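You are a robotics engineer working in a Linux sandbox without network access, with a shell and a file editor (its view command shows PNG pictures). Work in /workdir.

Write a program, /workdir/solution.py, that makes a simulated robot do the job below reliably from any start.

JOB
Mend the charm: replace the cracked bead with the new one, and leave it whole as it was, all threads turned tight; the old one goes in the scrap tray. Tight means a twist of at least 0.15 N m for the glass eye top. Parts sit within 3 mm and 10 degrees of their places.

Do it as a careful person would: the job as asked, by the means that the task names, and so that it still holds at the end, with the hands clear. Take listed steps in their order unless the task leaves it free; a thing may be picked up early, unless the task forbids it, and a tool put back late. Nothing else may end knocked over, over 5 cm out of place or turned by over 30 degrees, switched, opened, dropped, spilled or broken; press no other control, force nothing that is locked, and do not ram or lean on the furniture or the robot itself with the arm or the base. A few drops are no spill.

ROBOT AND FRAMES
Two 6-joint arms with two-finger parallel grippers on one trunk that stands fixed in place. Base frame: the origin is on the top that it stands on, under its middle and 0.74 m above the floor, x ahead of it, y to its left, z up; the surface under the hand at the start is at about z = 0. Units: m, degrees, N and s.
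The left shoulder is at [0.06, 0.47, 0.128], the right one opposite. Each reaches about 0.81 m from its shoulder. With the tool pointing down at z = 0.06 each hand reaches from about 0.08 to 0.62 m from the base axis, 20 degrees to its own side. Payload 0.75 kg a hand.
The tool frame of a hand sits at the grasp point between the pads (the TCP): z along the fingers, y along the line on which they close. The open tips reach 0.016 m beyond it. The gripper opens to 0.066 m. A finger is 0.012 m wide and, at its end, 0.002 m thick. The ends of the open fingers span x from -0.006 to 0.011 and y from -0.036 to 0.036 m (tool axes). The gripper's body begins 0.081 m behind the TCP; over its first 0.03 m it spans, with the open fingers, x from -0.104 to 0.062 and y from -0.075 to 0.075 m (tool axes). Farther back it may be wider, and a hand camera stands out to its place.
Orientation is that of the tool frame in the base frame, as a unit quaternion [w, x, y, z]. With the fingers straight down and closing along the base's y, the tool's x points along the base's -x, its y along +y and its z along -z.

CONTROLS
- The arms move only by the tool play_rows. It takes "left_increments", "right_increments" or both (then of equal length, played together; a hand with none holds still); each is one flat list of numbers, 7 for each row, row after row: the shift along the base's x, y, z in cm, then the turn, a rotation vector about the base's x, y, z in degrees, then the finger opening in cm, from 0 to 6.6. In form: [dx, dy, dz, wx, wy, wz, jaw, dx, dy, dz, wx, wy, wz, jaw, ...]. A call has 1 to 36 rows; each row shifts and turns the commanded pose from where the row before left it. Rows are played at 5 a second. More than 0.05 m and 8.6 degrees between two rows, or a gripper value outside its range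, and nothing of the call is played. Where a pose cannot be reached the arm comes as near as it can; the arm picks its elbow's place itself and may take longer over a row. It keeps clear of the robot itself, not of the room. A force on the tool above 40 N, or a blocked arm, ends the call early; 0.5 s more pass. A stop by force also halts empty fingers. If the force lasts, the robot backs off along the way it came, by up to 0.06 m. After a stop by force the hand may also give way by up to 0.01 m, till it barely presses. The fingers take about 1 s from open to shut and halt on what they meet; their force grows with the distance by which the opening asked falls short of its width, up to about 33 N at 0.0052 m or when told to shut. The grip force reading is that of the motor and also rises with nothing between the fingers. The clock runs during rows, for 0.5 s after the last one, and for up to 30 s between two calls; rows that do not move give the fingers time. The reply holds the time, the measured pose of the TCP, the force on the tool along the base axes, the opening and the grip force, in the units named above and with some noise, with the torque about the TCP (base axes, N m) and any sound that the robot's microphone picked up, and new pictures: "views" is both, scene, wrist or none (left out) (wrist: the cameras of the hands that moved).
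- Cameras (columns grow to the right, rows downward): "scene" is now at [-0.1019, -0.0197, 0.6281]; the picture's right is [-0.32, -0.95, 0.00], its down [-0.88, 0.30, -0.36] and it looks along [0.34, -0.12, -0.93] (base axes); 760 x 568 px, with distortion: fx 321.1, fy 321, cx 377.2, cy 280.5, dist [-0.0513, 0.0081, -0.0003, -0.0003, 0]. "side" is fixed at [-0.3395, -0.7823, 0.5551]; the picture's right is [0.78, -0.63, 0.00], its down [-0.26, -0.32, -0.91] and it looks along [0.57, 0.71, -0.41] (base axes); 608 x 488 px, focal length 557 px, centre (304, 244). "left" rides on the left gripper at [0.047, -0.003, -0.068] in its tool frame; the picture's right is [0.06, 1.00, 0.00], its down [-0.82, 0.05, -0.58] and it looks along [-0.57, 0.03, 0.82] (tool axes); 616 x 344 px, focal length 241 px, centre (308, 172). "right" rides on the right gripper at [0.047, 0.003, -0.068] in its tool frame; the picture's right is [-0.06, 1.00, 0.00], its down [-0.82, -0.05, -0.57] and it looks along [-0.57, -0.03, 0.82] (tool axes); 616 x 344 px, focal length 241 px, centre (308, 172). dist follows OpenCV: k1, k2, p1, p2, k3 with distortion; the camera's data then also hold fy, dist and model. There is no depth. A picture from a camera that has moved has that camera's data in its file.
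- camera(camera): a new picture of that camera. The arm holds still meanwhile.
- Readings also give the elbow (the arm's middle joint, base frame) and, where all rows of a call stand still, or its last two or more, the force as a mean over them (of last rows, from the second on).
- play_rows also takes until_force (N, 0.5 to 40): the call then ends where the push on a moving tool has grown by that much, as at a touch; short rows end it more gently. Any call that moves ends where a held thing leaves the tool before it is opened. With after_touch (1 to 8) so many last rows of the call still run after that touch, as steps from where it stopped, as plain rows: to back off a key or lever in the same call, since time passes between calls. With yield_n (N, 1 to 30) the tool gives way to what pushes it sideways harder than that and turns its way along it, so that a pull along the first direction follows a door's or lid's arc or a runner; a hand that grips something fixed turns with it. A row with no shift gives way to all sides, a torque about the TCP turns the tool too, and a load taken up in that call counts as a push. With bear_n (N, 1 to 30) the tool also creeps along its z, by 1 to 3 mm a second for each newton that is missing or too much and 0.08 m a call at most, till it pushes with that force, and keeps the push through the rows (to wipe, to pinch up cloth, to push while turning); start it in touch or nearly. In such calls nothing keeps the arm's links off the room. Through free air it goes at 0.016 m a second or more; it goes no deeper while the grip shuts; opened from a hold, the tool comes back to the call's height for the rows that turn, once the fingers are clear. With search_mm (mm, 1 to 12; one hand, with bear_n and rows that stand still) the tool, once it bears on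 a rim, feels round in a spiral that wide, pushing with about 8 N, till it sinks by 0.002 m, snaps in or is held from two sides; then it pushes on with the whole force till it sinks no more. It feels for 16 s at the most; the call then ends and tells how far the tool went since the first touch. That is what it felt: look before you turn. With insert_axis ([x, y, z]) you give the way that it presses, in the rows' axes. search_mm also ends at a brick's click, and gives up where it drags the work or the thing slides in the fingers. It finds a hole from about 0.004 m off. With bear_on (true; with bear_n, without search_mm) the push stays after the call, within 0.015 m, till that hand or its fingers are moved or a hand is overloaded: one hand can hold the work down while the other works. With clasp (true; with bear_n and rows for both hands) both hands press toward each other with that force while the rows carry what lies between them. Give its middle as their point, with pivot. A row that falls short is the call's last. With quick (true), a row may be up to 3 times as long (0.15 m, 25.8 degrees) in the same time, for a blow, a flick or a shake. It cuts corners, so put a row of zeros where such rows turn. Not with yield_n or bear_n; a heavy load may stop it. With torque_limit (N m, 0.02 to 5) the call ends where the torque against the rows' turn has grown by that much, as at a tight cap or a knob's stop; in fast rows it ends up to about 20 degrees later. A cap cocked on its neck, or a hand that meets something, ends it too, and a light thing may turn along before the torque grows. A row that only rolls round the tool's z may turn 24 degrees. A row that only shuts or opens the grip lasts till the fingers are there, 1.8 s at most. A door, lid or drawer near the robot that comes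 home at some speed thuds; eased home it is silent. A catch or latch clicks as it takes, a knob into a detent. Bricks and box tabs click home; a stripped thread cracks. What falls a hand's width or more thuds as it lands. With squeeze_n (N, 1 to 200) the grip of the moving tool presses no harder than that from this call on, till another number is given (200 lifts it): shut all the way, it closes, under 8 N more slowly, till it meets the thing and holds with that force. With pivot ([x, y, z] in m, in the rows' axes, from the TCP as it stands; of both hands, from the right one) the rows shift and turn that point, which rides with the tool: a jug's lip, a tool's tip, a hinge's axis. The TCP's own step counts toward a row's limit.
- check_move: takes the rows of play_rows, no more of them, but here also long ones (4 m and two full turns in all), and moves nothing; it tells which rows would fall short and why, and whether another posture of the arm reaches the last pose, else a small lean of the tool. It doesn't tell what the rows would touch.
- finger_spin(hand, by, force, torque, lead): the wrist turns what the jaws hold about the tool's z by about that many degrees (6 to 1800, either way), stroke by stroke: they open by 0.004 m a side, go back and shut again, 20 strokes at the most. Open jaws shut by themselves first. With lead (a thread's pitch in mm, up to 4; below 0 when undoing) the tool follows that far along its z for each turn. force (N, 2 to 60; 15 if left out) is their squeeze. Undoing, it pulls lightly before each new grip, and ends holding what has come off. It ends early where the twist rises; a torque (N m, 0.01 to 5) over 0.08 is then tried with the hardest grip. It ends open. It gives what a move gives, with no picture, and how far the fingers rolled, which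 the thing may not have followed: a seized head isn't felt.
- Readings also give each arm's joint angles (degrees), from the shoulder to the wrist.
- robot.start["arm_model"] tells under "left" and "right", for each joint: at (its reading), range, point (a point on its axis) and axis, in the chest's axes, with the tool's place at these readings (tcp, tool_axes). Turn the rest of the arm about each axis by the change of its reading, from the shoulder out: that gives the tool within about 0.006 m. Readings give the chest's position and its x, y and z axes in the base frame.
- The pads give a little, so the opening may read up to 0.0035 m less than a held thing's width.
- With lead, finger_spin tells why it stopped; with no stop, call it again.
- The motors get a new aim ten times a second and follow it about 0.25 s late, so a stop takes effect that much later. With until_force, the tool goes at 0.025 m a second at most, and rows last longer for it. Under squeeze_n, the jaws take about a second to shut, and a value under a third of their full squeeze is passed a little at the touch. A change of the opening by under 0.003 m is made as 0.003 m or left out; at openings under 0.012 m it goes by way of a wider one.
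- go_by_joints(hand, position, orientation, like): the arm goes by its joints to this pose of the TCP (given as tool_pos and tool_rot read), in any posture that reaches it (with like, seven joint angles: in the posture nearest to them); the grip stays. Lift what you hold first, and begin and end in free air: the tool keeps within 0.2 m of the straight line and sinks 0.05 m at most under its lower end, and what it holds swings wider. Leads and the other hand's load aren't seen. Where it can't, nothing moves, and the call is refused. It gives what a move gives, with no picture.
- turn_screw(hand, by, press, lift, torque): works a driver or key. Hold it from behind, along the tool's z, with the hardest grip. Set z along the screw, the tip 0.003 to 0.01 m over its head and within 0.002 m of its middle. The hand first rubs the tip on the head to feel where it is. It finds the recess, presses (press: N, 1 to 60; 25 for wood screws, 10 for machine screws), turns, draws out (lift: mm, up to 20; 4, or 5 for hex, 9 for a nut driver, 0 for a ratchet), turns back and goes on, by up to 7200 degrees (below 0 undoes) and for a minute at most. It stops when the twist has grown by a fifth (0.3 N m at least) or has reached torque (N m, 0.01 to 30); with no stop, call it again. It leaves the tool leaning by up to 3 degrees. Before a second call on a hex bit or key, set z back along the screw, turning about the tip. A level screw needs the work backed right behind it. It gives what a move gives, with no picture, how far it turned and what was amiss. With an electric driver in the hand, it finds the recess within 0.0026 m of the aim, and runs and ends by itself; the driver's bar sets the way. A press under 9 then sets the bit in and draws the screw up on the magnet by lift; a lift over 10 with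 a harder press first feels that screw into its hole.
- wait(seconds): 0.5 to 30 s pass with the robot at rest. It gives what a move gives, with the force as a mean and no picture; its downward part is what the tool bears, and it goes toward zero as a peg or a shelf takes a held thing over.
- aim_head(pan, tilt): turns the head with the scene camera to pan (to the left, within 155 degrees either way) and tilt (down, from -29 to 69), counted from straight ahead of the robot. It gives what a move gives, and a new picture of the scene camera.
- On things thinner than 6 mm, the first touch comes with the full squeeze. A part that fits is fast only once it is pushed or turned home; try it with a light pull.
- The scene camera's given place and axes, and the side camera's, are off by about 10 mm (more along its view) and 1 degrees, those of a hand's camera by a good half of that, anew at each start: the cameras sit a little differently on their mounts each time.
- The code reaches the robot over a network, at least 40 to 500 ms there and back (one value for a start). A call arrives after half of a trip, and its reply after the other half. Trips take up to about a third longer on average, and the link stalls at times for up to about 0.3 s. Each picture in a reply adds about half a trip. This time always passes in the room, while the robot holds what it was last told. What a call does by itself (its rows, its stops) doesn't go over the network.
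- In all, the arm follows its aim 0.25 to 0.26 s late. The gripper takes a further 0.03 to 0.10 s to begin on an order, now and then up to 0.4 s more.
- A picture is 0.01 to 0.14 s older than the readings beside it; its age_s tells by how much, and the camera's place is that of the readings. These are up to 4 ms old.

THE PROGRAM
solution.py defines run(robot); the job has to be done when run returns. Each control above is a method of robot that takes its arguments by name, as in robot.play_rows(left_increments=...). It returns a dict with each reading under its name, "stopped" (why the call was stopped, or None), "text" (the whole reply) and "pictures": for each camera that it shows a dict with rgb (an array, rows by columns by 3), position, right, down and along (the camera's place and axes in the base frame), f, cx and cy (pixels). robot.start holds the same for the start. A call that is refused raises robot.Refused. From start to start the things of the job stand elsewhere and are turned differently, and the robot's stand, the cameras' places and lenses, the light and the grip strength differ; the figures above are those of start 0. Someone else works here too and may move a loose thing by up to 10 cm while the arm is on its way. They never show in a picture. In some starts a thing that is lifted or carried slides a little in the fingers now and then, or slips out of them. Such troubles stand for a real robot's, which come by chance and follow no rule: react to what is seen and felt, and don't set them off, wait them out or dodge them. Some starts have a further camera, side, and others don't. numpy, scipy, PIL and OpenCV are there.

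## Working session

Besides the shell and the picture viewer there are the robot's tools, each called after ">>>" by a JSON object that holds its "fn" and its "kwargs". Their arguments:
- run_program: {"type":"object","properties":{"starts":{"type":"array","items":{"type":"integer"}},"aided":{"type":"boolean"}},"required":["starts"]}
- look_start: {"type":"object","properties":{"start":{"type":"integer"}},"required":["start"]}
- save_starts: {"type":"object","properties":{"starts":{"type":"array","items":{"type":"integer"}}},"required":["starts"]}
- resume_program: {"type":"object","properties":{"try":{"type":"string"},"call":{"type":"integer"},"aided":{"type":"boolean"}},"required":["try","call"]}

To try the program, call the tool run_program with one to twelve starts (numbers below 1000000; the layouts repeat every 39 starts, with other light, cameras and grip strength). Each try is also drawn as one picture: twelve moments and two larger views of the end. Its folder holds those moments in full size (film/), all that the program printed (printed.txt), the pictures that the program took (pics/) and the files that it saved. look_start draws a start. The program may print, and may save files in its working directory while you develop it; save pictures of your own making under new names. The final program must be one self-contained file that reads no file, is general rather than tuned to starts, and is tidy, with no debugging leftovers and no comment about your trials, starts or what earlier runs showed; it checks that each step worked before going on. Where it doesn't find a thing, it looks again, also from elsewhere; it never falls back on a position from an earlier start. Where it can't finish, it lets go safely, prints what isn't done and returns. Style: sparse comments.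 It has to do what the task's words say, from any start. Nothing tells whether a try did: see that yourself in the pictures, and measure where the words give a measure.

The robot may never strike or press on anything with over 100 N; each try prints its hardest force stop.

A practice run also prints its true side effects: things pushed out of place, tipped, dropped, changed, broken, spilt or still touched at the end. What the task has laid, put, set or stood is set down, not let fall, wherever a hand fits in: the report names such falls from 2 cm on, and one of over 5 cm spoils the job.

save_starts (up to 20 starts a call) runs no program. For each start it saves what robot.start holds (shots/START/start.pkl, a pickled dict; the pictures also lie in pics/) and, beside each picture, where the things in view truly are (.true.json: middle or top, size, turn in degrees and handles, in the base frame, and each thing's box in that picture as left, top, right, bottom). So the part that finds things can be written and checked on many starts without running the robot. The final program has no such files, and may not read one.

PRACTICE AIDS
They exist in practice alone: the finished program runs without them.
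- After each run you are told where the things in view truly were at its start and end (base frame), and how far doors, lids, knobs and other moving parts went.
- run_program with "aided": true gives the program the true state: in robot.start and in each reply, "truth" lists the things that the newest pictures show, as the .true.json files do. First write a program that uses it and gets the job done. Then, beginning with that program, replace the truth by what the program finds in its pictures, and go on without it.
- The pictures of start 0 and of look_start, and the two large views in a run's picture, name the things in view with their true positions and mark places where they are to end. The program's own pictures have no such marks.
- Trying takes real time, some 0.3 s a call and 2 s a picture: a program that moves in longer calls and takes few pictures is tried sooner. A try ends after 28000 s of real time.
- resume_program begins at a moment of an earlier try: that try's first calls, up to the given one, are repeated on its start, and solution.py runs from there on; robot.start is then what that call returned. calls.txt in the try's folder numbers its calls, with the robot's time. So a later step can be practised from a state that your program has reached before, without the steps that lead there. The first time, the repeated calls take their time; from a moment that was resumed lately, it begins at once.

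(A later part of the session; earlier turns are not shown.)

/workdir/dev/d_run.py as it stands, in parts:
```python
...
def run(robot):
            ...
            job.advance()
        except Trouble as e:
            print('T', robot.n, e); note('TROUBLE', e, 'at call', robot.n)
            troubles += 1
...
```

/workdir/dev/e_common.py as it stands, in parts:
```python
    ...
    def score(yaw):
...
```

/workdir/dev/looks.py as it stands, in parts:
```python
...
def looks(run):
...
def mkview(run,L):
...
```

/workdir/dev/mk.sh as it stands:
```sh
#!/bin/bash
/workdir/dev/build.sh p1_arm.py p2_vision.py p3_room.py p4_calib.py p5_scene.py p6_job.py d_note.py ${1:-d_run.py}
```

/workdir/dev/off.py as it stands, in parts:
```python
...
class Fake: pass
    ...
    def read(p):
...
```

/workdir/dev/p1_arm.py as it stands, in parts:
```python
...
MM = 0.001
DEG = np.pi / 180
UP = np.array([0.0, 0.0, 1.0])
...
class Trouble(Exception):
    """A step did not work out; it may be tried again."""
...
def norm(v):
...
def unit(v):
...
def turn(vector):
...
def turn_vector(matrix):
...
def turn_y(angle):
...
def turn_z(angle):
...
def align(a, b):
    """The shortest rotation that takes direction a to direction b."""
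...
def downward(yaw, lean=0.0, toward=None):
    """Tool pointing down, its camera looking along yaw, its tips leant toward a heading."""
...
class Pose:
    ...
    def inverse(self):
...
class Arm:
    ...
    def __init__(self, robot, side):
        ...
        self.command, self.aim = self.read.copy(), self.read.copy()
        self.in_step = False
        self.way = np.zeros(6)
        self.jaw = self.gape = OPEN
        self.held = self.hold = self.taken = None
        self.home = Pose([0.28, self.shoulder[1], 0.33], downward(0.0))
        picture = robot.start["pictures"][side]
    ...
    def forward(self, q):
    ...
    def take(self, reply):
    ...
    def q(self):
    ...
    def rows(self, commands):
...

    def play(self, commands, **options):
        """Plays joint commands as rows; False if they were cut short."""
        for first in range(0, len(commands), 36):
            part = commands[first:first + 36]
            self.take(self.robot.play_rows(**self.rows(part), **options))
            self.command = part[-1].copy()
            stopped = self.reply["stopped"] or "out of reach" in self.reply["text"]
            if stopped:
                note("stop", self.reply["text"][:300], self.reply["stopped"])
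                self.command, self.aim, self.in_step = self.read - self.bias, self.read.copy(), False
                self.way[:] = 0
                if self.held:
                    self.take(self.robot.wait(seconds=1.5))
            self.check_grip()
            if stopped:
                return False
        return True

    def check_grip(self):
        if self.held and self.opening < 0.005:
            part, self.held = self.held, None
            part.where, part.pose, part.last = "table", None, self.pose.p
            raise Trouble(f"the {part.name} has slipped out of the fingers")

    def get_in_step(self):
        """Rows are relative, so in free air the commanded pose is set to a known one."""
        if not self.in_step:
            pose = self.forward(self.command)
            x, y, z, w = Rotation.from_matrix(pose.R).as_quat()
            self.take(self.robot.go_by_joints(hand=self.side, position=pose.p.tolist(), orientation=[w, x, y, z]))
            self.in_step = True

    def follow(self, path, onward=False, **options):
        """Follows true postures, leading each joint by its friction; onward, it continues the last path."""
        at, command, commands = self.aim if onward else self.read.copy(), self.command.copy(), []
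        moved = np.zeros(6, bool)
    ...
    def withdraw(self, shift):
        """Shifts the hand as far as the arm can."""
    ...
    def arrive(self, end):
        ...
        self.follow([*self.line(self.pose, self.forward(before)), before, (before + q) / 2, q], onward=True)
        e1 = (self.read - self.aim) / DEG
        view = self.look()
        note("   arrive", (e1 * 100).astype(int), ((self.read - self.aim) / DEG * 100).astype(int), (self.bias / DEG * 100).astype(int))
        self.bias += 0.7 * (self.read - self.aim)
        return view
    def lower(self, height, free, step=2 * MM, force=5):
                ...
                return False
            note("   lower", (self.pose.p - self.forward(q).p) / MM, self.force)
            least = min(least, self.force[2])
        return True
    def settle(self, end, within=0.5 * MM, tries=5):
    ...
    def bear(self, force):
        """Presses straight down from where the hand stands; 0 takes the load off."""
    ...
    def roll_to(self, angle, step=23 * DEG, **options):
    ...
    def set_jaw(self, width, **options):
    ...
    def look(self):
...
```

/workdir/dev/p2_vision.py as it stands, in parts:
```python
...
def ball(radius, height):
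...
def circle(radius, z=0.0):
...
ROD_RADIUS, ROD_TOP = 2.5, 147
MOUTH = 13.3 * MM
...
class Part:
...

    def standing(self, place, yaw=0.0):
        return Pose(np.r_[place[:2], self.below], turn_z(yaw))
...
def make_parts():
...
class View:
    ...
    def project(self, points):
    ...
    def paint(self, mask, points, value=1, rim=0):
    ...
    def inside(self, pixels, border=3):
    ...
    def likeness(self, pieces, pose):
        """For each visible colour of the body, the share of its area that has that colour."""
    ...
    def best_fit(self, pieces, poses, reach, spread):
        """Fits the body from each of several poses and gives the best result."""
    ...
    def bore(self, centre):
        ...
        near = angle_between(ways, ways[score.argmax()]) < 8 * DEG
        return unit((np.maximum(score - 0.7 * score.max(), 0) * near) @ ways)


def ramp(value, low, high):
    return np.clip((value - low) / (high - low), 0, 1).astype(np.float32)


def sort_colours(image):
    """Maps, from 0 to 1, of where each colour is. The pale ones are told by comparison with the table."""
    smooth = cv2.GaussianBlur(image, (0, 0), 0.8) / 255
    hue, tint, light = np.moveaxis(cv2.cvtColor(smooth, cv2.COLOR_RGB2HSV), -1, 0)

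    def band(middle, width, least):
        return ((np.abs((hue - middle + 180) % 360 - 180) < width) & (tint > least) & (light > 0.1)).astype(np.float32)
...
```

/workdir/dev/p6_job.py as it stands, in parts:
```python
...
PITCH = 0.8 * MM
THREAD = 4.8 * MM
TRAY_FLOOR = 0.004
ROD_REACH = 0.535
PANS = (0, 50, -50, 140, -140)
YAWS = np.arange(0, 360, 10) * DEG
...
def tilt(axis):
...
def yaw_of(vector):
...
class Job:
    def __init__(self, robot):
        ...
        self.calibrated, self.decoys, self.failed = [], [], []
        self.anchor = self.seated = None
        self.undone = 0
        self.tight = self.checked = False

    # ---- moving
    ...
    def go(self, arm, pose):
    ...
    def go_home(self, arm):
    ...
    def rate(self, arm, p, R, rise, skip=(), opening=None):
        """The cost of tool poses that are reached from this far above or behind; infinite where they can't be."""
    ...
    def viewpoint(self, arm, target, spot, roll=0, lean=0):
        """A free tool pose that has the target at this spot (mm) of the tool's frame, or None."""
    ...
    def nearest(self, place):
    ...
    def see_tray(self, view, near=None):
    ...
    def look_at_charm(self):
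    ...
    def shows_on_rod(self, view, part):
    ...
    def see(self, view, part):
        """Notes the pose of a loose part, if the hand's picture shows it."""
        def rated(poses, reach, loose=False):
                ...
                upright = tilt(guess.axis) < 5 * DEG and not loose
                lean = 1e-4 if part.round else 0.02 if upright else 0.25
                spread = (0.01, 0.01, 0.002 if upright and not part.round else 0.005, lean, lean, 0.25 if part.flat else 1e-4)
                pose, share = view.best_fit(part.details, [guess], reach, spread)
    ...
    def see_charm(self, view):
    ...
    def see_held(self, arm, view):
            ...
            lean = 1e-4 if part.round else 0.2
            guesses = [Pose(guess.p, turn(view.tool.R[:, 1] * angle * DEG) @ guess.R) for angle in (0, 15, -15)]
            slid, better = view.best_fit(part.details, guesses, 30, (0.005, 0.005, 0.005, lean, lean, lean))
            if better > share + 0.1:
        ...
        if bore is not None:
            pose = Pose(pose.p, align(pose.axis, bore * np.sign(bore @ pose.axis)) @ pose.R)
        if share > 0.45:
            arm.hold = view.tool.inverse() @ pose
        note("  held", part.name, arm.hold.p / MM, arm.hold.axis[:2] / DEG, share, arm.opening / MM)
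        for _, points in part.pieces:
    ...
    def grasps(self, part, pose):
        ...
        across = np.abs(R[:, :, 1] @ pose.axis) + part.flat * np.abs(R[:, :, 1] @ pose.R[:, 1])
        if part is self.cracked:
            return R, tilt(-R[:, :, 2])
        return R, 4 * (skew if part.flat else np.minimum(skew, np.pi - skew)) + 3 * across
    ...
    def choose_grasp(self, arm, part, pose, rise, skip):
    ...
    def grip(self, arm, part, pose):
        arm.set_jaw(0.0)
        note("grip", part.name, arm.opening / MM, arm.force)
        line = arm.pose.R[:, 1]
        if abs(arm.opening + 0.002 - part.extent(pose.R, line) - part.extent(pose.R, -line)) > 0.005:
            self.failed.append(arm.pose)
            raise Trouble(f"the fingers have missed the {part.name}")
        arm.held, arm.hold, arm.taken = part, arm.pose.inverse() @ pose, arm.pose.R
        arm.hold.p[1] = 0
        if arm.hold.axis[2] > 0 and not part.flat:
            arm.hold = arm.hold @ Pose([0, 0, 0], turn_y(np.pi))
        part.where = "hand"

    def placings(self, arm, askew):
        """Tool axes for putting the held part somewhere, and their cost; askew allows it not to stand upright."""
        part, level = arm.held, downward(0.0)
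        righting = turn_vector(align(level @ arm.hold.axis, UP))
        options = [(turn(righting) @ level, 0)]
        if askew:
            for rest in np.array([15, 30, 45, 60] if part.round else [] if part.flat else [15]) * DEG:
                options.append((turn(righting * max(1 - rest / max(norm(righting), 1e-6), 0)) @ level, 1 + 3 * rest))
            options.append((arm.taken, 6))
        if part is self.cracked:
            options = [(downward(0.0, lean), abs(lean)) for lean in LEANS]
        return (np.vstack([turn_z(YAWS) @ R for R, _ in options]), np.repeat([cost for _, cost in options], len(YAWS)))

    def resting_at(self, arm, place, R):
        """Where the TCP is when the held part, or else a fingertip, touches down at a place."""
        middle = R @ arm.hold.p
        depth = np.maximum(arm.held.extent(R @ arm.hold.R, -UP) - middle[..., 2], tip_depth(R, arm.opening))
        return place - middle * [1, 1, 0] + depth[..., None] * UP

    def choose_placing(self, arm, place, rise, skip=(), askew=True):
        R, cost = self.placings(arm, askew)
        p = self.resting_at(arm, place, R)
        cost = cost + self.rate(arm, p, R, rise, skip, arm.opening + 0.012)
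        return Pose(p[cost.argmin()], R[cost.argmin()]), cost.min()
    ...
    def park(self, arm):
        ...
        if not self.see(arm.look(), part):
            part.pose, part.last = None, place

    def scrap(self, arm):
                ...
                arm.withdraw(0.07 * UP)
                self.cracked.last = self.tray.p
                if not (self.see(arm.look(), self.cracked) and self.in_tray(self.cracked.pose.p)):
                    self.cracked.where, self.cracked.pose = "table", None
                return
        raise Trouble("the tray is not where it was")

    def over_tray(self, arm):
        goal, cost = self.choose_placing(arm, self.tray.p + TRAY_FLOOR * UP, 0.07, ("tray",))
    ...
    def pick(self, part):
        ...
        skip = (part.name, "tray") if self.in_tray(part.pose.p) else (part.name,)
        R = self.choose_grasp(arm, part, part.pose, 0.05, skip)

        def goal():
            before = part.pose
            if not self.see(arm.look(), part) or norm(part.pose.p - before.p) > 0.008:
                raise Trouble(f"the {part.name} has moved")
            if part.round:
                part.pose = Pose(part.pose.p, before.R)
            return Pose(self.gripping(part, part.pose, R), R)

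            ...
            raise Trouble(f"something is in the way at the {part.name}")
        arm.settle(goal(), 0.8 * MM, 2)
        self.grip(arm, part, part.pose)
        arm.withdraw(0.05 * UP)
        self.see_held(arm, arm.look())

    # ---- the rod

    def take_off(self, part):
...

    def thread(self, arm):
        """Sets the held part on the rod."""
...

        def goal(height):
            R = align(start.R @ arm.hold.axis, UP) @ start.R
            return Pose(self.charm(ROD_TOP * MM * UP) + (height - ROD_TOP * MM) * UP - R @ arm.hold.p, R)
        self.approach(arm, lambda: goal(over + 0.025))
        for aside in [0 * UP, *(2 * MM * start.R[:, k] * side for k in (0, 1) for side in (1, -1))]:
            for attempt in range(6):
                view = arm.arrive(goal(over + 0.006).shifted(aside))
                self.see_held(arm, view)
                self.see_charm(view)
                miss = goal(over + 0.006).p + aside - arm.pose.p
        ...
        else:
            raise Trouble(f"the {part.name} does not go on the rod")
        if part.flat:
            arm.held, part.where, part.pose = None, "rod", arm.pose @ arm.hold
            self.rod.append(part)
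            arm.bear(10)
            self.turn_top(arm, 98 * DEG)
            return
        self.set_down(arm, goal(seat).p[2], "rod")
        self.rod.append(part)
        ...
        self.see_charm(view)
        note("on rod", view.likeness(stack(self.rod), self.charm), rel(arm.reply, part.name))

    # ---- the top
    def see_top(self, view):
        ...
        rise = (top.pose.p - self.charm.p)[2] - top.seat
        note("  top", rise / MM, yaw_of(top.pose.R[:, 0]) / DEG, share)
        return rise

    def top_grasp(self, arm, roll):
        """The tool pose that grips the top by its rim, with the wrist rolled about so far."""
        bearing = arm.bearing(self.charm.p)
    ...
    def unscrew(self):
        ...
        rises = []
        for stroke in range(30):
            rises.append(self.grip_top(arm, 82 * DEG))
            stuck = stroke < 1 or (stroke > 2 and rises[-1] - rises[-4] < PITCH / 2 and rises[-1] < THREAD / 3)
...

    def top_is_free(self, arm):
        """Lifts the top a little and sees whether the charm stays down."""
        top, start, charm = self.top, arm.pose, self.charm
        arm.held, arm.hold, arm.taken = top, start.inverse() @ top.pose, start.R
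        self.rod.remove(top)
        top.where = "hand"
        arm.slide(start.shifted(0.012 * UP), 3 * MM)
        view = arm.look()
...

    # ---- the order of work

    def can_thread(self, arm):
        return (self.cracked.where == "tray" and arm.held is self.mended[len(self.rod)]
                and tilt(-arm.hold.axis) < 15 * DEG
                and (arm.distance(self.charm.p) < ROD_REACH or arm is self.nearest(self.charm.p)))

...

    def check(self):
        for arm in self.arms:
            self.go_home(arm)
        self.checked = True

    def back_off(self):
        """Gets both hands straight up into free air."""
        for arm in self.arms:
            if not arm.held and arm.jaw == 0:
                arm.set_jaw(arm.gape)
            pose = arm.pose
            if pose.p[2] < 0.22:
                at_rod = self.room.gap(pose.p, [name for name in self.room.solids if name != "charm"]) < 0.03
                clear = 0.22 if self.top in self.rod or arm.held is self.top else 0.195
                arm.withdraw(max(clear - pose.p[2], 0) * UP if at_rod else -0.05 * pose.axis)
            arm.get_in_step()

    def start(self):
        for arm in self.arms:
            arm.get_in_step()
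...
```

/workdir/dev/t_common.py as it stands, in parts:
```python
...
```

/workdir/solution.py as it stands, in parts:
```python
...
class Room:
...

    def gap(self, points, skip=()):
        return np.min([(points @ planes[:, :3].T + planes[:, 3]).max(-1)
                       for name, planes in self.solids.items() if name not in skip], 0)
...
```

```bash
cd /workdir; cut -c1-170 runs/021_start17/log.txt | grep -v "^left\|^right\|  charm"
```

```text
== call 259 clock 0 [('crac', 'tray'), ('new ', 'hand'), ('whit', 'table'), ('carn', 'table'), ('glas', 'table')]
  held new bead [ 2.5 -0.1  6.7] [-0.3 -0.3] 0.94 30.20
   arrive [  0   5  13  18 -40  28] [-18  23  23  22 -35  24] [-57  85  31   0 -24 -63]
  held new bead [ 3.1 -0.1  6.1] [-0.8 -0.6] 0.84 30.20
  miss [ 0.2 -0.4  1.7] TRUE rel [  0.    1.  165.5] tilt 0.0 yaw 56 | foot z 0.5 tilt 0.0 yaw -97
   lower [-0.3 -0.7  1.2] [ 0.6 -0.1  1.4]
   lower [-0.6 -1.   1. ] [ 0.  -1.4  0.9]
   lower [-0.4 -0.9  1.1] [ 1.  -0.1  1.5]
   lower [-0.6 -1.   1.2] [-0.7 -0.4  1.5]
   lower [-0.6 -1.2  1.1] [ 0.5 -0.6  1. ]
   lower [-0.6 -1.   0.4] [0.9 0.3 1.3]
   lower [-0.8 -0.9  0.2] [1.3 0.4 2. ]
lowered [-0.8 -0.2 -9.8] [1.3 0.4 2. ]
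   lower [-0.7 -1.4  1.2] [-0.1 -0.7  0.2]
   lower [-0.8 -1.7  0.8] [ 0.5 -0.4  1. ]
   lower [-0.7 -1.9  0.5] [0.3 0.  0.2]
   lower [-0.8 -1.7  1.4] [ 0.7 -0.8  0.9]
   lower [-0.8 -2.   1.7] [-0.6 -0.1  3.4]
set down new bead False -2.42 [ 1.6 -0.1  6.9]
on rod {'brass': 0.24524715542793274, 'foot': 0.960060715675354, 'teal': 0.9102433919906616, 'violet': 0.686274528503418} TRUE rel [-1.  -1.  85.5] tilt 0.0 yaw 56 | foot
== call 284 clock 454.40 [('crac', 'tray'), ('whit', 'table'), ('carn', 'table'), ('glas', 'table')]
  see white spacer 3 1.42 [252.8 283.2   7.3] [-0.  0.  1.] 0.38 ([0.25, 0.293, 0.006], -47.0, 0)
grasp white spacer left 0.04 0.00
  see white spacer 3 1.35 [252.9 282.9   7.4] [-0. -0.  1.] 0.04 ([0.25, 0.293, 0.006], -47.0, 0)
  see white spacer 3 1.40 [252.9 282.8   6. ] [ 0. -0.  1.] 1.00 ([0.25, 0.293, 0.006], -47.0, 0)
grip white spacer 22.60 [0.6 0.4 0.1]
  held white spacer [ 2.8  0.  12.5] [-1.2 -0.3] 0.64 22.60
== call 297 clock 473.40 [('crac', 'tray'), ('whit', 'hand'), ('carn', 'table'), ('glas', 'table')]
  held white spacer [ 3.  -0.1 12.1] [-1.2 -0.3] 0.66 22.60
   arrive [ 20  27 -33  16   9  20] [ -2  19 -14   7 -10  72] [-77  69  50  26 -36 -99]
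  held white spacer [ 3.  -0.1 11.9] [-1.2 -0.3] 0.69 22.60
  miss [-0.5  0.9  0.2] TRUE rel [  0.   -2.  158.5] tilt 1.0 yaw -98 | foot z 0.5 tilt 0.0 yaw -97
   arrive [ 36   3 -32 -16  35   4] [-19   9 -13  27  17 -13] [-79  82  40  31 -43 -48]
  held white spacer [ 3.1 -0.2 11.9] [-1.2 -0.3] 0.70 22.60
  miss [-0.2  0.2  0. ] TRUE rel [ -1.   -1.  158.5] tilt 1.0 yaw -98 | foot z 0.5 tilt 0.0 yaw -97
   lower [-0.2 -1.   0.3] [-0.1 -1.5  1. ]
   lower [-0.3 -0.1  0.4] [-0.6  0.3  1.2]
   lower [ 0.2 -0.   0.2] [ 0.8 -0.5  1.9]
   lower [ 0.  -0.2  0.4] [ 0.2 -0.3  0.8]
   lower [ 0.1 -0.   0.2] [ 0.1 -0.1  2.1]
   lower [ 0.2 -0.2  0.3] [0.1 0.  1.9]
   lower [ 0.2  0.2 -0.5] [-0.2 -0.2  2. ]
lowered [  0.5   0.1 -10.5] [-0.2 -0.2  2. ]
   lower [ 0.2 -0.   0.7] [0.4 0.1 2. ]
   lower [ 0.3 -0.3  0.8] [ 0.3 -0.2  0.6]
   lower [ 0.3 -0.1  0.7] [ 0.6 -0.2  1.5]
set down white spacer False -0.40 [0.  1.3 4.9]
on rod {'brass': 0.25641027092933655, 'foot': 0.9580175280570984, 'teal': 0.8038049936294556, 'violet': 0.7099811434745789, 'white': 0.8725928664207458} TRUE rel [  0.   
```

```bash
cd /workdir; cat > dev/t_crack.py <<'E'
import sys,glob; sys.path.insert(0,'/workdir/dev')
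from t_common import *
S.note=lambda *a:None
parts=make_parts()
def cracks(v,centre):
    inner=np.zeros_like(v.hidden)
    v.paint(inner,ball(14,27.9)+centre)
    bore=v.bore(centre)
    if bore is not None: v.paint(inner,circle(0.006,MOUTH)@align(UP,bore).T+centre,0)
    inner=(inner>0)&(v.hidden==0)
    green=v.image[...,1]
    size=int(np.sqrt(inner.sum())/12)*2+3
    dark=green<0.6*cv2.morphologyEx(cv2.medianBlur(green.astype(np.uint8),2*size+1),cv2.MORPH_CLOSE,np.ones((1,1)))
    return dark[inner].mean(),inner.sum()
res={'new bead':[],'cracked bead':[]}
ims=[]
for run in sorted(r.split('/')[-1] for r in glob.glob('/workdir/runs/018*')+glob.glob('/workdir/runs/017*')):
    try: Ls=looks(run)
    except Exception: continue
    for name in res:
      k=0
      for L in Ls:
        t=truthof(L,name)
        if not t: continue
        p=np.array(t['centre'])+offset(run)
        if p[2]>0.07 and L['held']!=name or L['held'] not in (None,name): continue
        arm,v=mkview(run,L)
        if norm(p-v.pose.p)>0.18 or not v.inside(v.project(p),20): continue
        pose,share=v.best_fit(parts[1].pieces,[Pose(p)],25,(0.01,)*3+(1e-4,)*3)
        if share<0.6: continue
        k+=1
        if k>10: break
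        res[name].append(round(float(cracks(v,pose.p)[0])*100,1))
for n,r in res.items(): print(n,sorted(r))
E
python3 dev/t_crack.py
```

```text
new bead [0.0, 0.0, 0.0, 0.0, 0.0, 0.0, 0.0, 0.0, 0.0, 0.0, 0.0, 0.0, 0.0, 0.0, 0.0, 0.0, 0.0, 0.0, 0.0, 0.0, 0.0, 0.0, 0.0, 0.0, 0.0, 0.0, 0.0, 0.0, 0.0, 0.0, 0.0, 0.0, 0.0, 0.0, 0.0, 0.0, 0.0, 0.0, 0.0, 0.0, 0.0, 0.0, 0.0, 0.0, 0.0, 0.0, 0.0, 0.0, 0.0, 0.0, 0.0, 0.0, 0.0, 0.0, 0.0, 0.0, 0.0, 0.0, 0.0, 0.0, 0.0, 0.0, 0.0, 0.0, 0.0, 0.0, 0.0, 0.0, 0.0, 0.0, 0.0, 0.0, 0.0, 0.0, 0.0, 0.0, 0.0, 0.0, 0.0, 0.0, 0.0, 0.0, 0.0, 0.0, 0.0, 0.0, 0.0, 0.0, 0.0, 0.0, 0.0, 0.0, 0.0, 0.0, 0.0, 0.0, 0.0, 0.0, 0.0, 0.0, 0.0, 0.0, 0.0, 0.0, 0.0, 0.0, 0.0, 0.0, 0.0, 0.0, 0.3, 0.4, 0.4, 0.5, 0.6, 0.6, 0.8, 0.9, 3.4]
cracked bead [1.2, 1.6, 3.5, 3.6, 3.6, 3.6, 3.6, 3.6, 3.6, 3.6, 3.7, 3.7, 3.7, 3.8, 3.9, 4.1, 4.2, 4.3, 5.0, 5.1, 5.1, 5.2, 5.3, 5.3, 5.4, 5.4, 5.5, 5.5, 5.6, 5.6, 5.7, 5.7, 5.7, 5.7, 6.0, 6.1, 6.1, 6.1, 6.1, 6.1, 6.1, 6.1, 6.1, 6.2, 6.2, 6.2, 6.2, 6.2, 6.2, 6.2, 6.2, 6.2, 6.3, 6.3, 6.4, 6.5, 6.5, 6.5, 6.6, 6.6, 6.8, 6.8, 6.9, 7.0, 7.1, 7.1, 7.2, 8.5, 8.7, 8.8, 9.0, 9.1]
```

```bash
cd /workdir; python3 - <<'E'
def sub(s,old,new,n=1):
    assert s.count(old)>=1,old
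    return s.replace(old,new)
def between(s,a,b,new):
    i=s.index(a); j=s.index(b,i); return s[:i]+new+s[j:]

s=open('dev/p1_arm.py').read()
s=sub(s,"        self.in_step = False\n        self.way","        self.rows_played, self.stopped = np.inf, \"\"\n        self.way")
s=between(s,"    def play(self","    def check_grip",'''    def play(self, commands, **options):
        """Plays joint commands as rows; False if they were cut short."""
        for first in range(0, len(commands), 36):
            part = commands[first:first + 36]
            self.take(self.robot.play_rows(**self.rows(part), **options))
            self.command = part[-1].copy()
            self.rows_played += len(part)
            self.stopped = self.reply["stopped"] or "out of reach" * ("out of reach" in self.reply["text"])
            if self.stopped:
                note("stop", self.stopped[:100])
                self.command, self.aim, self.rows_played = self.read - self.bias, self.read.copy(), np.inf
                self.way[:] = 0
                if self.held:
                    self.take(self.robot.wait(seconds=1.5))
            self.check_grip()
            if self.stopped:
                return False
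        return True

''')
s=sub(s,'''            part.where, part.pose, part.last = "table", None, self.pose.p
''','''            part.lose(self.pose.p)
''')
s=between(s,"    def get_in_step","    def follow",'''    def get_in_step(self):
        """Rows are relative, so now and then, in free air, the commanded pose is set to a known one."""
        if self.rows_played > 300:
            pose = self.forward(self.command)
            x, y, z, w = Rotation.from_matrix(pose.R).as_quat()
            self.take(self.robot.go_by_joints(hand=self.side, position=pose.p.tolist(), orientation=[w, x, y, z],
                                              like=self.reply[self.side + "_joint angles"]))
            self.rows_played = self.bias[0] = 0
            self.check_grip()

''')
s=sub(s,"        e1 = (self.read - self.aim) / DEG\n","")
s=sub(s,'''        note("   arrive", (e1 * 100).astype(int), ((self.read - self.aim) / DEG * 100).astype(int), (self.bias / DEG * 100).astype(int))
''','''        note("   arrive", ((self.read - self.aim) / DEG * 100).astype(int), (self.bias / DEG * 100).astype(int))
''')
s=sub(s,'''            note("   lower", (self.pose.p - self.forward(q).p) / MM, self.force)
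''','')
s=sub(s,"self.held = self.hold = self.taken = None","self.held = self.hold = self.taken = None\n        self.regrip = False")
open('dev/p1_arm.py','w').write(s)

s=open('dev/p2_vision.py').read()
s=sub(s,"    def standing(self",'''    def lose(self, near):
        self.where, self.pose, self.last = "table", None, near

    def standing(self''')
s=sub(s,'''        return unit((np.maximum(score - 0.7 * score.max(), 0) * near) @ ways)
''','''        return unit((np.maximum(score - 0.7 * score.max(), 0) * near) @ ways)

    def cracks(self, centre):
        """The share of a teal bead's face that dark lines take up."""
        face, bore = np.zeros_like(self.hidden), self.bore(centre)
        self.paint(face, ball(14, 27.9) + centre)
        if bore is not None:
            self.paint(face, circle(0.006, MOUTH) @ align(UP, bore).T + centre, 0)
        face = (face > 0) & (self.hidden == 0)
        green = self.image[..., 1].astype(np.uint8)
        dark = green < 0.6 * cv2.medianBlur(green, int(np.sqrt(face.sum()) / 12) * 4 + 7)
        return dark[face].sum() / max(face.sum(), 1)
''')
open('dev/p2_vision.py','w').write(s)

s=open('dev/p6_job.py').read()
s=sub(s,"TRAY_FLOOR = 0.004\n","""# How far past whole turns the top goes till it is tight.
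WIND_UP = 35 * DEG
TWIST = 0.2
# With this push the foot does not turn along on the table.
PRESS = 22
TRAY_FLOOR = 0.004
""")
s=sub(s,"""        self.anchor = self.seated = None
        self.undone = 0
        self.tight = self.checked = False
""","""        self.anchor = self.seated = self.facing = None
        self.tight = self.checked = False
""")
s=sub(s,'''                lean = 1e-4 if part.round else 0.02 if upright else 0.25
''','''                guess = Pose(guess.p, align(guess.axis, UP) @ guess.R) if upright and not part.round else guess
                lean = 1e-4 if part.round else 0.02 if upright else 0.25
''')
s=sub(s,'''            guesses = [Pose(guess.p, turn(view.tool.R[:, 1] * angle * DEG) @ guess.R) for angle in (0, 15, -15)]
''','''            angles = np.array([0, 7, -7, 15, -15, 30, -30] if part.flat else [0] if part.round else [0, 15, -15]) * DEG
            guesses = [Pose(guess.p, turn(view.tool.R[:, 1] * angle) @ guess.R) for angle in angles]
''')
s=sub(s,'''            pose = Pose(pose.p, align(pose.axis, bore * np.sign(bore @ pose.axis)) @ pose.R)
''','''            pose = Pose(pose.p, align(pose.axis, bore * np.sign(bore @ pose.axis)) @ pose.R)
        elif part.round and tilt(-arm.hold.axis) < 15 * DEG:
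            arm.regrip = True
''')
s=sub(s,"arm.held, arm.hold, arm.taken = part, arm.pose.inverse() @ pose, arm.pose.R\n","arm.take_hold(part, pose)\n")
s=sub(s,'''            arm.hold = arm.hold @ Pose([0, 0, 0], turn_y(np.pi))
        part.where = "hand"
''','''            arm.hold = arm.hold @ Pose([0, 0, 0], turn_y(np.pi))
''')
s=between(s,"    def placings(self","        if part is self.cracked:\n            options",'''    def placings(self, arm):
        """Tool axes for putting the held part down, upright or else askew, and their cost."""
        part, level = arm.held, downward(0.0)
        righting = turn_vector(align(level @ arm.hold.axis, UP))
        options = [(turn(righting) @ level, 0), (arm.taken, 6)]
        for rest in np.array([15, 30, 45, 60] if part.round else [] if part.flat else [15]) * DEG:
            options.append((turn(righting * max(1 - rest / max(norm(righting), 1e-6), 0)) @ level, 1 + 3 * rest))
''')
s=sub(s,"""skip=(), askew=True):
        R, cost = self.placings(arm, askew)""","""skip=()):
        R, cost = self.placings(arm)""")
s=sub(s,"            part.pose, part.last = None, place\n","            part.lose(place)\n")
s=sub(s,'''                self.cracked.last = self.tray.p
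                if not (self.see(arm.look(), self.cracked) and self.in_tray(self.cracked.pose.p)):
                    self.cracked.where, self.cracked.pose = "table", None
                return
''','''                self.see_scrap(arm.look())
                return
''')
s=sub(s,"    def over_tray(self",'''    def see_scrap(self, view):
        if not (self.see(view, self.cracked) and self.in_tray(self.cracked.pose.p)):
            self.cracked.lose(self.tray.p)
            raise Trouble("the cracked bead is not to be seen in the tray")

    def over_tray(self''')
s=sub(s,'''        R = self.choose_grasp(arm, part, part.pose, 0.05, skip)

        def goal():
            before = part.pose
            if not self.see(arm.look(), part) or norm(part.pose.p - before.p) > 0.008:
                raise Trouble(f"the {part.name} has moved")
            if part.round:
                part.pose = Pose(part.pose.p, before.R)
''','''        R, cracks = self.choose_grasp(arm, part, part.pose, 0.05, skip), []

        def goal():
            before, view = part.pose, arm.look()
            if not self.see(view, part) or norm(part.pose.p - before.p) > 0.008:
                raise Trouble(f"the {part.name} has moved")
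            if part.round:
                part.pose = Pose(part.pose.p, before.R)
                cracks.append(view.cracks(part.pose.p))
''')
s=sub(s,'''        arm.settle(goal(), 0.8 * MM, 2)
        self.grip(arm, part, part.pose)
''','''        arm.settle(goal(), 0.8 * MM, 2)
        if part.round:
            self.tell_beads(part, cracks)
        self.grip(arm, part, part.pose)
''')
s=sub(s,"    # ---- the rod\n",'''    def tell_beads(self, bead, cracks):
        """Makes sure that a teal bead is the one it is taken for."""
        other = self.new if bead is self.cracked else self.cracked
        note("cracks", bead.name, np.array(cracks) * 100)
        if other.where != "rod" and (max(cracks) < 0.007 if bead is self.cracked else min(cracks) > 0.02):
            other.where, other.pose = "table", bead.pose
            bead.lose(None)
            raise Trouble(f"this is the {other.name}")

    # ---- the rod
''')
s=between(s,"    def thread(self","        def goal(height)",'''    def over_rod(self, arm, seat):
        """Tool axes that hold the part upright on the rod; the top so that it ends up facing as it did."""
        part, level = arm.held, downward(0.0)
        R = align(level @ arm.hold.axis, UP) @ level
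        R = turn_z(self.facing + WIND_UP - yaw_of(R @ arm.hold.R[:, 0]) + YAWS) @ R
        rise = ROD_TOP * MM + part.below + 0.025 - seat
        cost = self.rate(arm, self.charm(seat * UP) - R @ arm.hold.p, R, rise, ("charm",), arm.opening + 0.012)
        if not np.isfinite(cost.min()):
            arm.regrip = True
            raise Trouble("the rod is out of reach")
        return R[np.argmin(cost + 8 * part.flat * np.abs(np.sin(YAWS)))]

    def thread(self, arm):
        """Sets the held part on the rod."""
        part = arm.held
        over = ROD_TOP * MM + part.below
        seat = part.seat + (THREAD if part.flat else 0)
        axes = self.over_rod(arm, seat)

''')
s=sub(s,"R = align(start.R @ arm.hold.axis, UP) @ start.R","R = align(axes @ arm.hold.axis, UP) @ axes")
s=sub(s,"2 * MM * start.R[:, k] * side","2 * MM * axes[:, k] * side")
s=sub(s,'''            for attempt in range(6):
                view = arm.arrive''','''            for attempt in range(6):
                if arm.regrip or tilt(-arm.hold.axis) > 20 * DEG:
                    raise Trouble(f"the {part.name} has turned in the fingers")
                view = arm.arrive''')
s=sub(s,'''        else:
            raise Trouble(f"the {part.name} does not go on the rod")
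''','''        else:
            arm.regrip = True
            raise Trouble(f"the {part.name} does not go on the rod")
''')
s=sub(s,'''            arm.bear(10)
            self.turn_top(arm, 98 * DEG)
            return
''','''            note("placed", yaw_of(part.pose.R[:, 0]) / DEG, self.facing / DEG, arm.q[5] / DEG, rel(arm.reply, part.name))
            self.turn_top(arm, max(98 * DEG, min(arm.q[5] + 60 * DEG, 165 * DEG)), 10)
            return
''')
s=sub(s,'''        note("on rod", view.likeness(stack(self.rod), self.charm), rel(arm.reply, part.name))
''','''        note(rel(arm.reply, part.name))
        if not self.shows_on_rod(view, part):
            self.lose_from_rod(part)

    def lose_from_rod(self, part):
        self.rod.remove(part)
        part.lose(self.charm.p)
        self.tight = False
        raise Trouble(f"the {part.name} is not to be seen on the rod")
''')
s=sub(s,'''        note("  top", rise / MM, yaw_of(top.pose.R[:, 0]) / DEG, share)
        return rise
''','''        note("  top", rise / MM, yaw_of(top.pose.R[:, 0]) / DEG, share)
        if share < 0.4:
            self.lose_from_rod(top)
        return rise
''')
s=between(s,"        arm.set_jaw(0.0)\n        if abs(arm.opening + 0.002 - self.top.width)","    def top_is_free",'''        arm.set_jaw(0.0)
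        if abs(arm.opening + 0.002 - self.top.width) > 0.004:
            raise Trouble("the fingers have missed the top")
        if self.seated is None:
            self.seated, self.facing = rise, yaw_of(self.top.pose.R[:, 0])
        return rise - self.seated

    def turn_top(self, arm, roll, press, **options):
        """Turns the gripped top while pressing on it; True where the twist ended the turn."""
        arm.bear(press)
        before = arm.pose
        f = arm.force
        twisted = not arm.roll_to(roll, **options) and "torque" in arm.stopped
        note("  turned", twisted, arm.q[5] / DEG, f, arm.force, arm.torque * 100, rel(arm.reply, self.top.name))
        self.top.pose = Pose(self.top.pose.p, arm.pose.R @ before.R.T @ self.top.pose.R)
        arm.bear(0)
        return twisted

    def unscrew(self):
        arm, rises = self.nearest(self.charm.p), []
        self.reach_top(arm, 82 * DEG)
        for stroke in range(24):
            rises.append(self.grip_top(arm, 82 * DEG))
            stuck = stroke < 1 or (stroke > 2 and rises[-1] - rises[-4] < PITCH / 2 and rises[-1] < THREAD / 2)
            self.turn_top(arm, -98 * DEG, PRESS if stuck else 10)
            undone = rises[0] + (stroke + 1) * PITCH / 2
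            if undone > THREAD + PITCH / 4 and rises[-1] > THREAD - 2 * PITCH:
                if self.top_is_free(arm):
                    return
                rises[0] -= PITCH / 2
            arm.set_jaw(0.056)
            arm.roll_to(82 * DEG)
        raise Trouble("the top does not come off")

''')
s=sub(s,'''        arm.held, arm.hold, arm.taken = top, start.inverse() @ top.pose, start.R
        self.rod.remove(top)
        top.where = "hand"
''','''        arm.take_hold(top, top.pose)
        self.rod.remove(top)
''')
s=between(s,"        for stroke in range(30):\n            rise = self.grip_top(arm, -82","    # ---- the order",'''        stops = 0
        for stroke in range(20):
            near = self.grip_top(arm, -82 * DEG) < 2 * PITCH
            twisted = self.turn_top(arm, 98 * DEG, PRESS, step=(6 if near else 20) * DEG, torque_limit=TWIST)
            arm.set_jaw(0.056)
            stops += twisted
            if twisted and self.see_top(arm.look()) - self.seated < stops * PITCH:
                self.tight = True
                arm.withdraw(0.06 * UP)
                return
            if stops > 1:
                break
            arm.roll_to(-82 * DEG)
        print("The top does not run down its thread; it is set on anew.")
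        arm.withdraw(0.06 * UP)
        self.unscrew()

''')
s=sub(s,"and tilt(-arm.hold.axis) < 15 * DEG\n","and tilt(-arm.hold.axis) < 15 * DEG and not arm.regrip\n")
s=between(s,"    def check(self","    def back_off",'''    def check(self):
        """Looks whether all is in its place, and takes the hands away."""
        view = self.look_at_charm()
        self.see_charm(view)
        shown = [self.shows_on_rod(view, part) for part in self.rod]
        if not shown[-1]:
            self.lose_from_rod(self.top)
        arm = self.nearest(self.tray.p)
        pose = self.viewpoint(arm, self.tray.p, (-10, 0, 150))
        if pose:
            self.go(arm, pose)
            view = arm.look()
            self.see_tray(view, self.tray.p)
            self.see_scrap(view)
        for arm in self.arms:
            self.go_home(arm)
        self.checked = True

''')
open('dev/p6_job.py','w').write(s)
s=open('dev/p1_arm.py').read()
s=sub(s,"    def check_grip(self",'''    def take_hold(self, part, pose):
        self.held, self.hold, self.taken, self.regrip = part, self.pose.inverse() @ pose, self.pose.R, False
        part.where = "hand"

    def check_grip(self''')
open('dev/p1_arm.py','w').write(s)
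s=open('dev/d_run.py').read()
s=sub(s,"except Trouble as e:\n            print('T'","except (Trouble, robot.Refused) as e:\n            print('T'")
open('dev/d_run.py','w').write(s)
E
dev/mk.sh; python3 -m pyflakes solution.py 2>&1 | head; python3 -c "import solution"; grep -n "in_step\b" solution.py | grep -v get_in_step; python3 - <<'E'
import pickle
s=pickle.load(open('/workdir/shots/0/start.pkl','rb')); print([k for k in s if 'joint' in k], s['left_joint angles'])
E
echo '{"troubles": 10}' > dev/conf.json
```

```text
python3.13: No module named pyflakes
['left_joint angles', 'right_joint angles'] [36.7, -9.1, 0.0, 85.4, 0.1, 104.5, 36.5]
```

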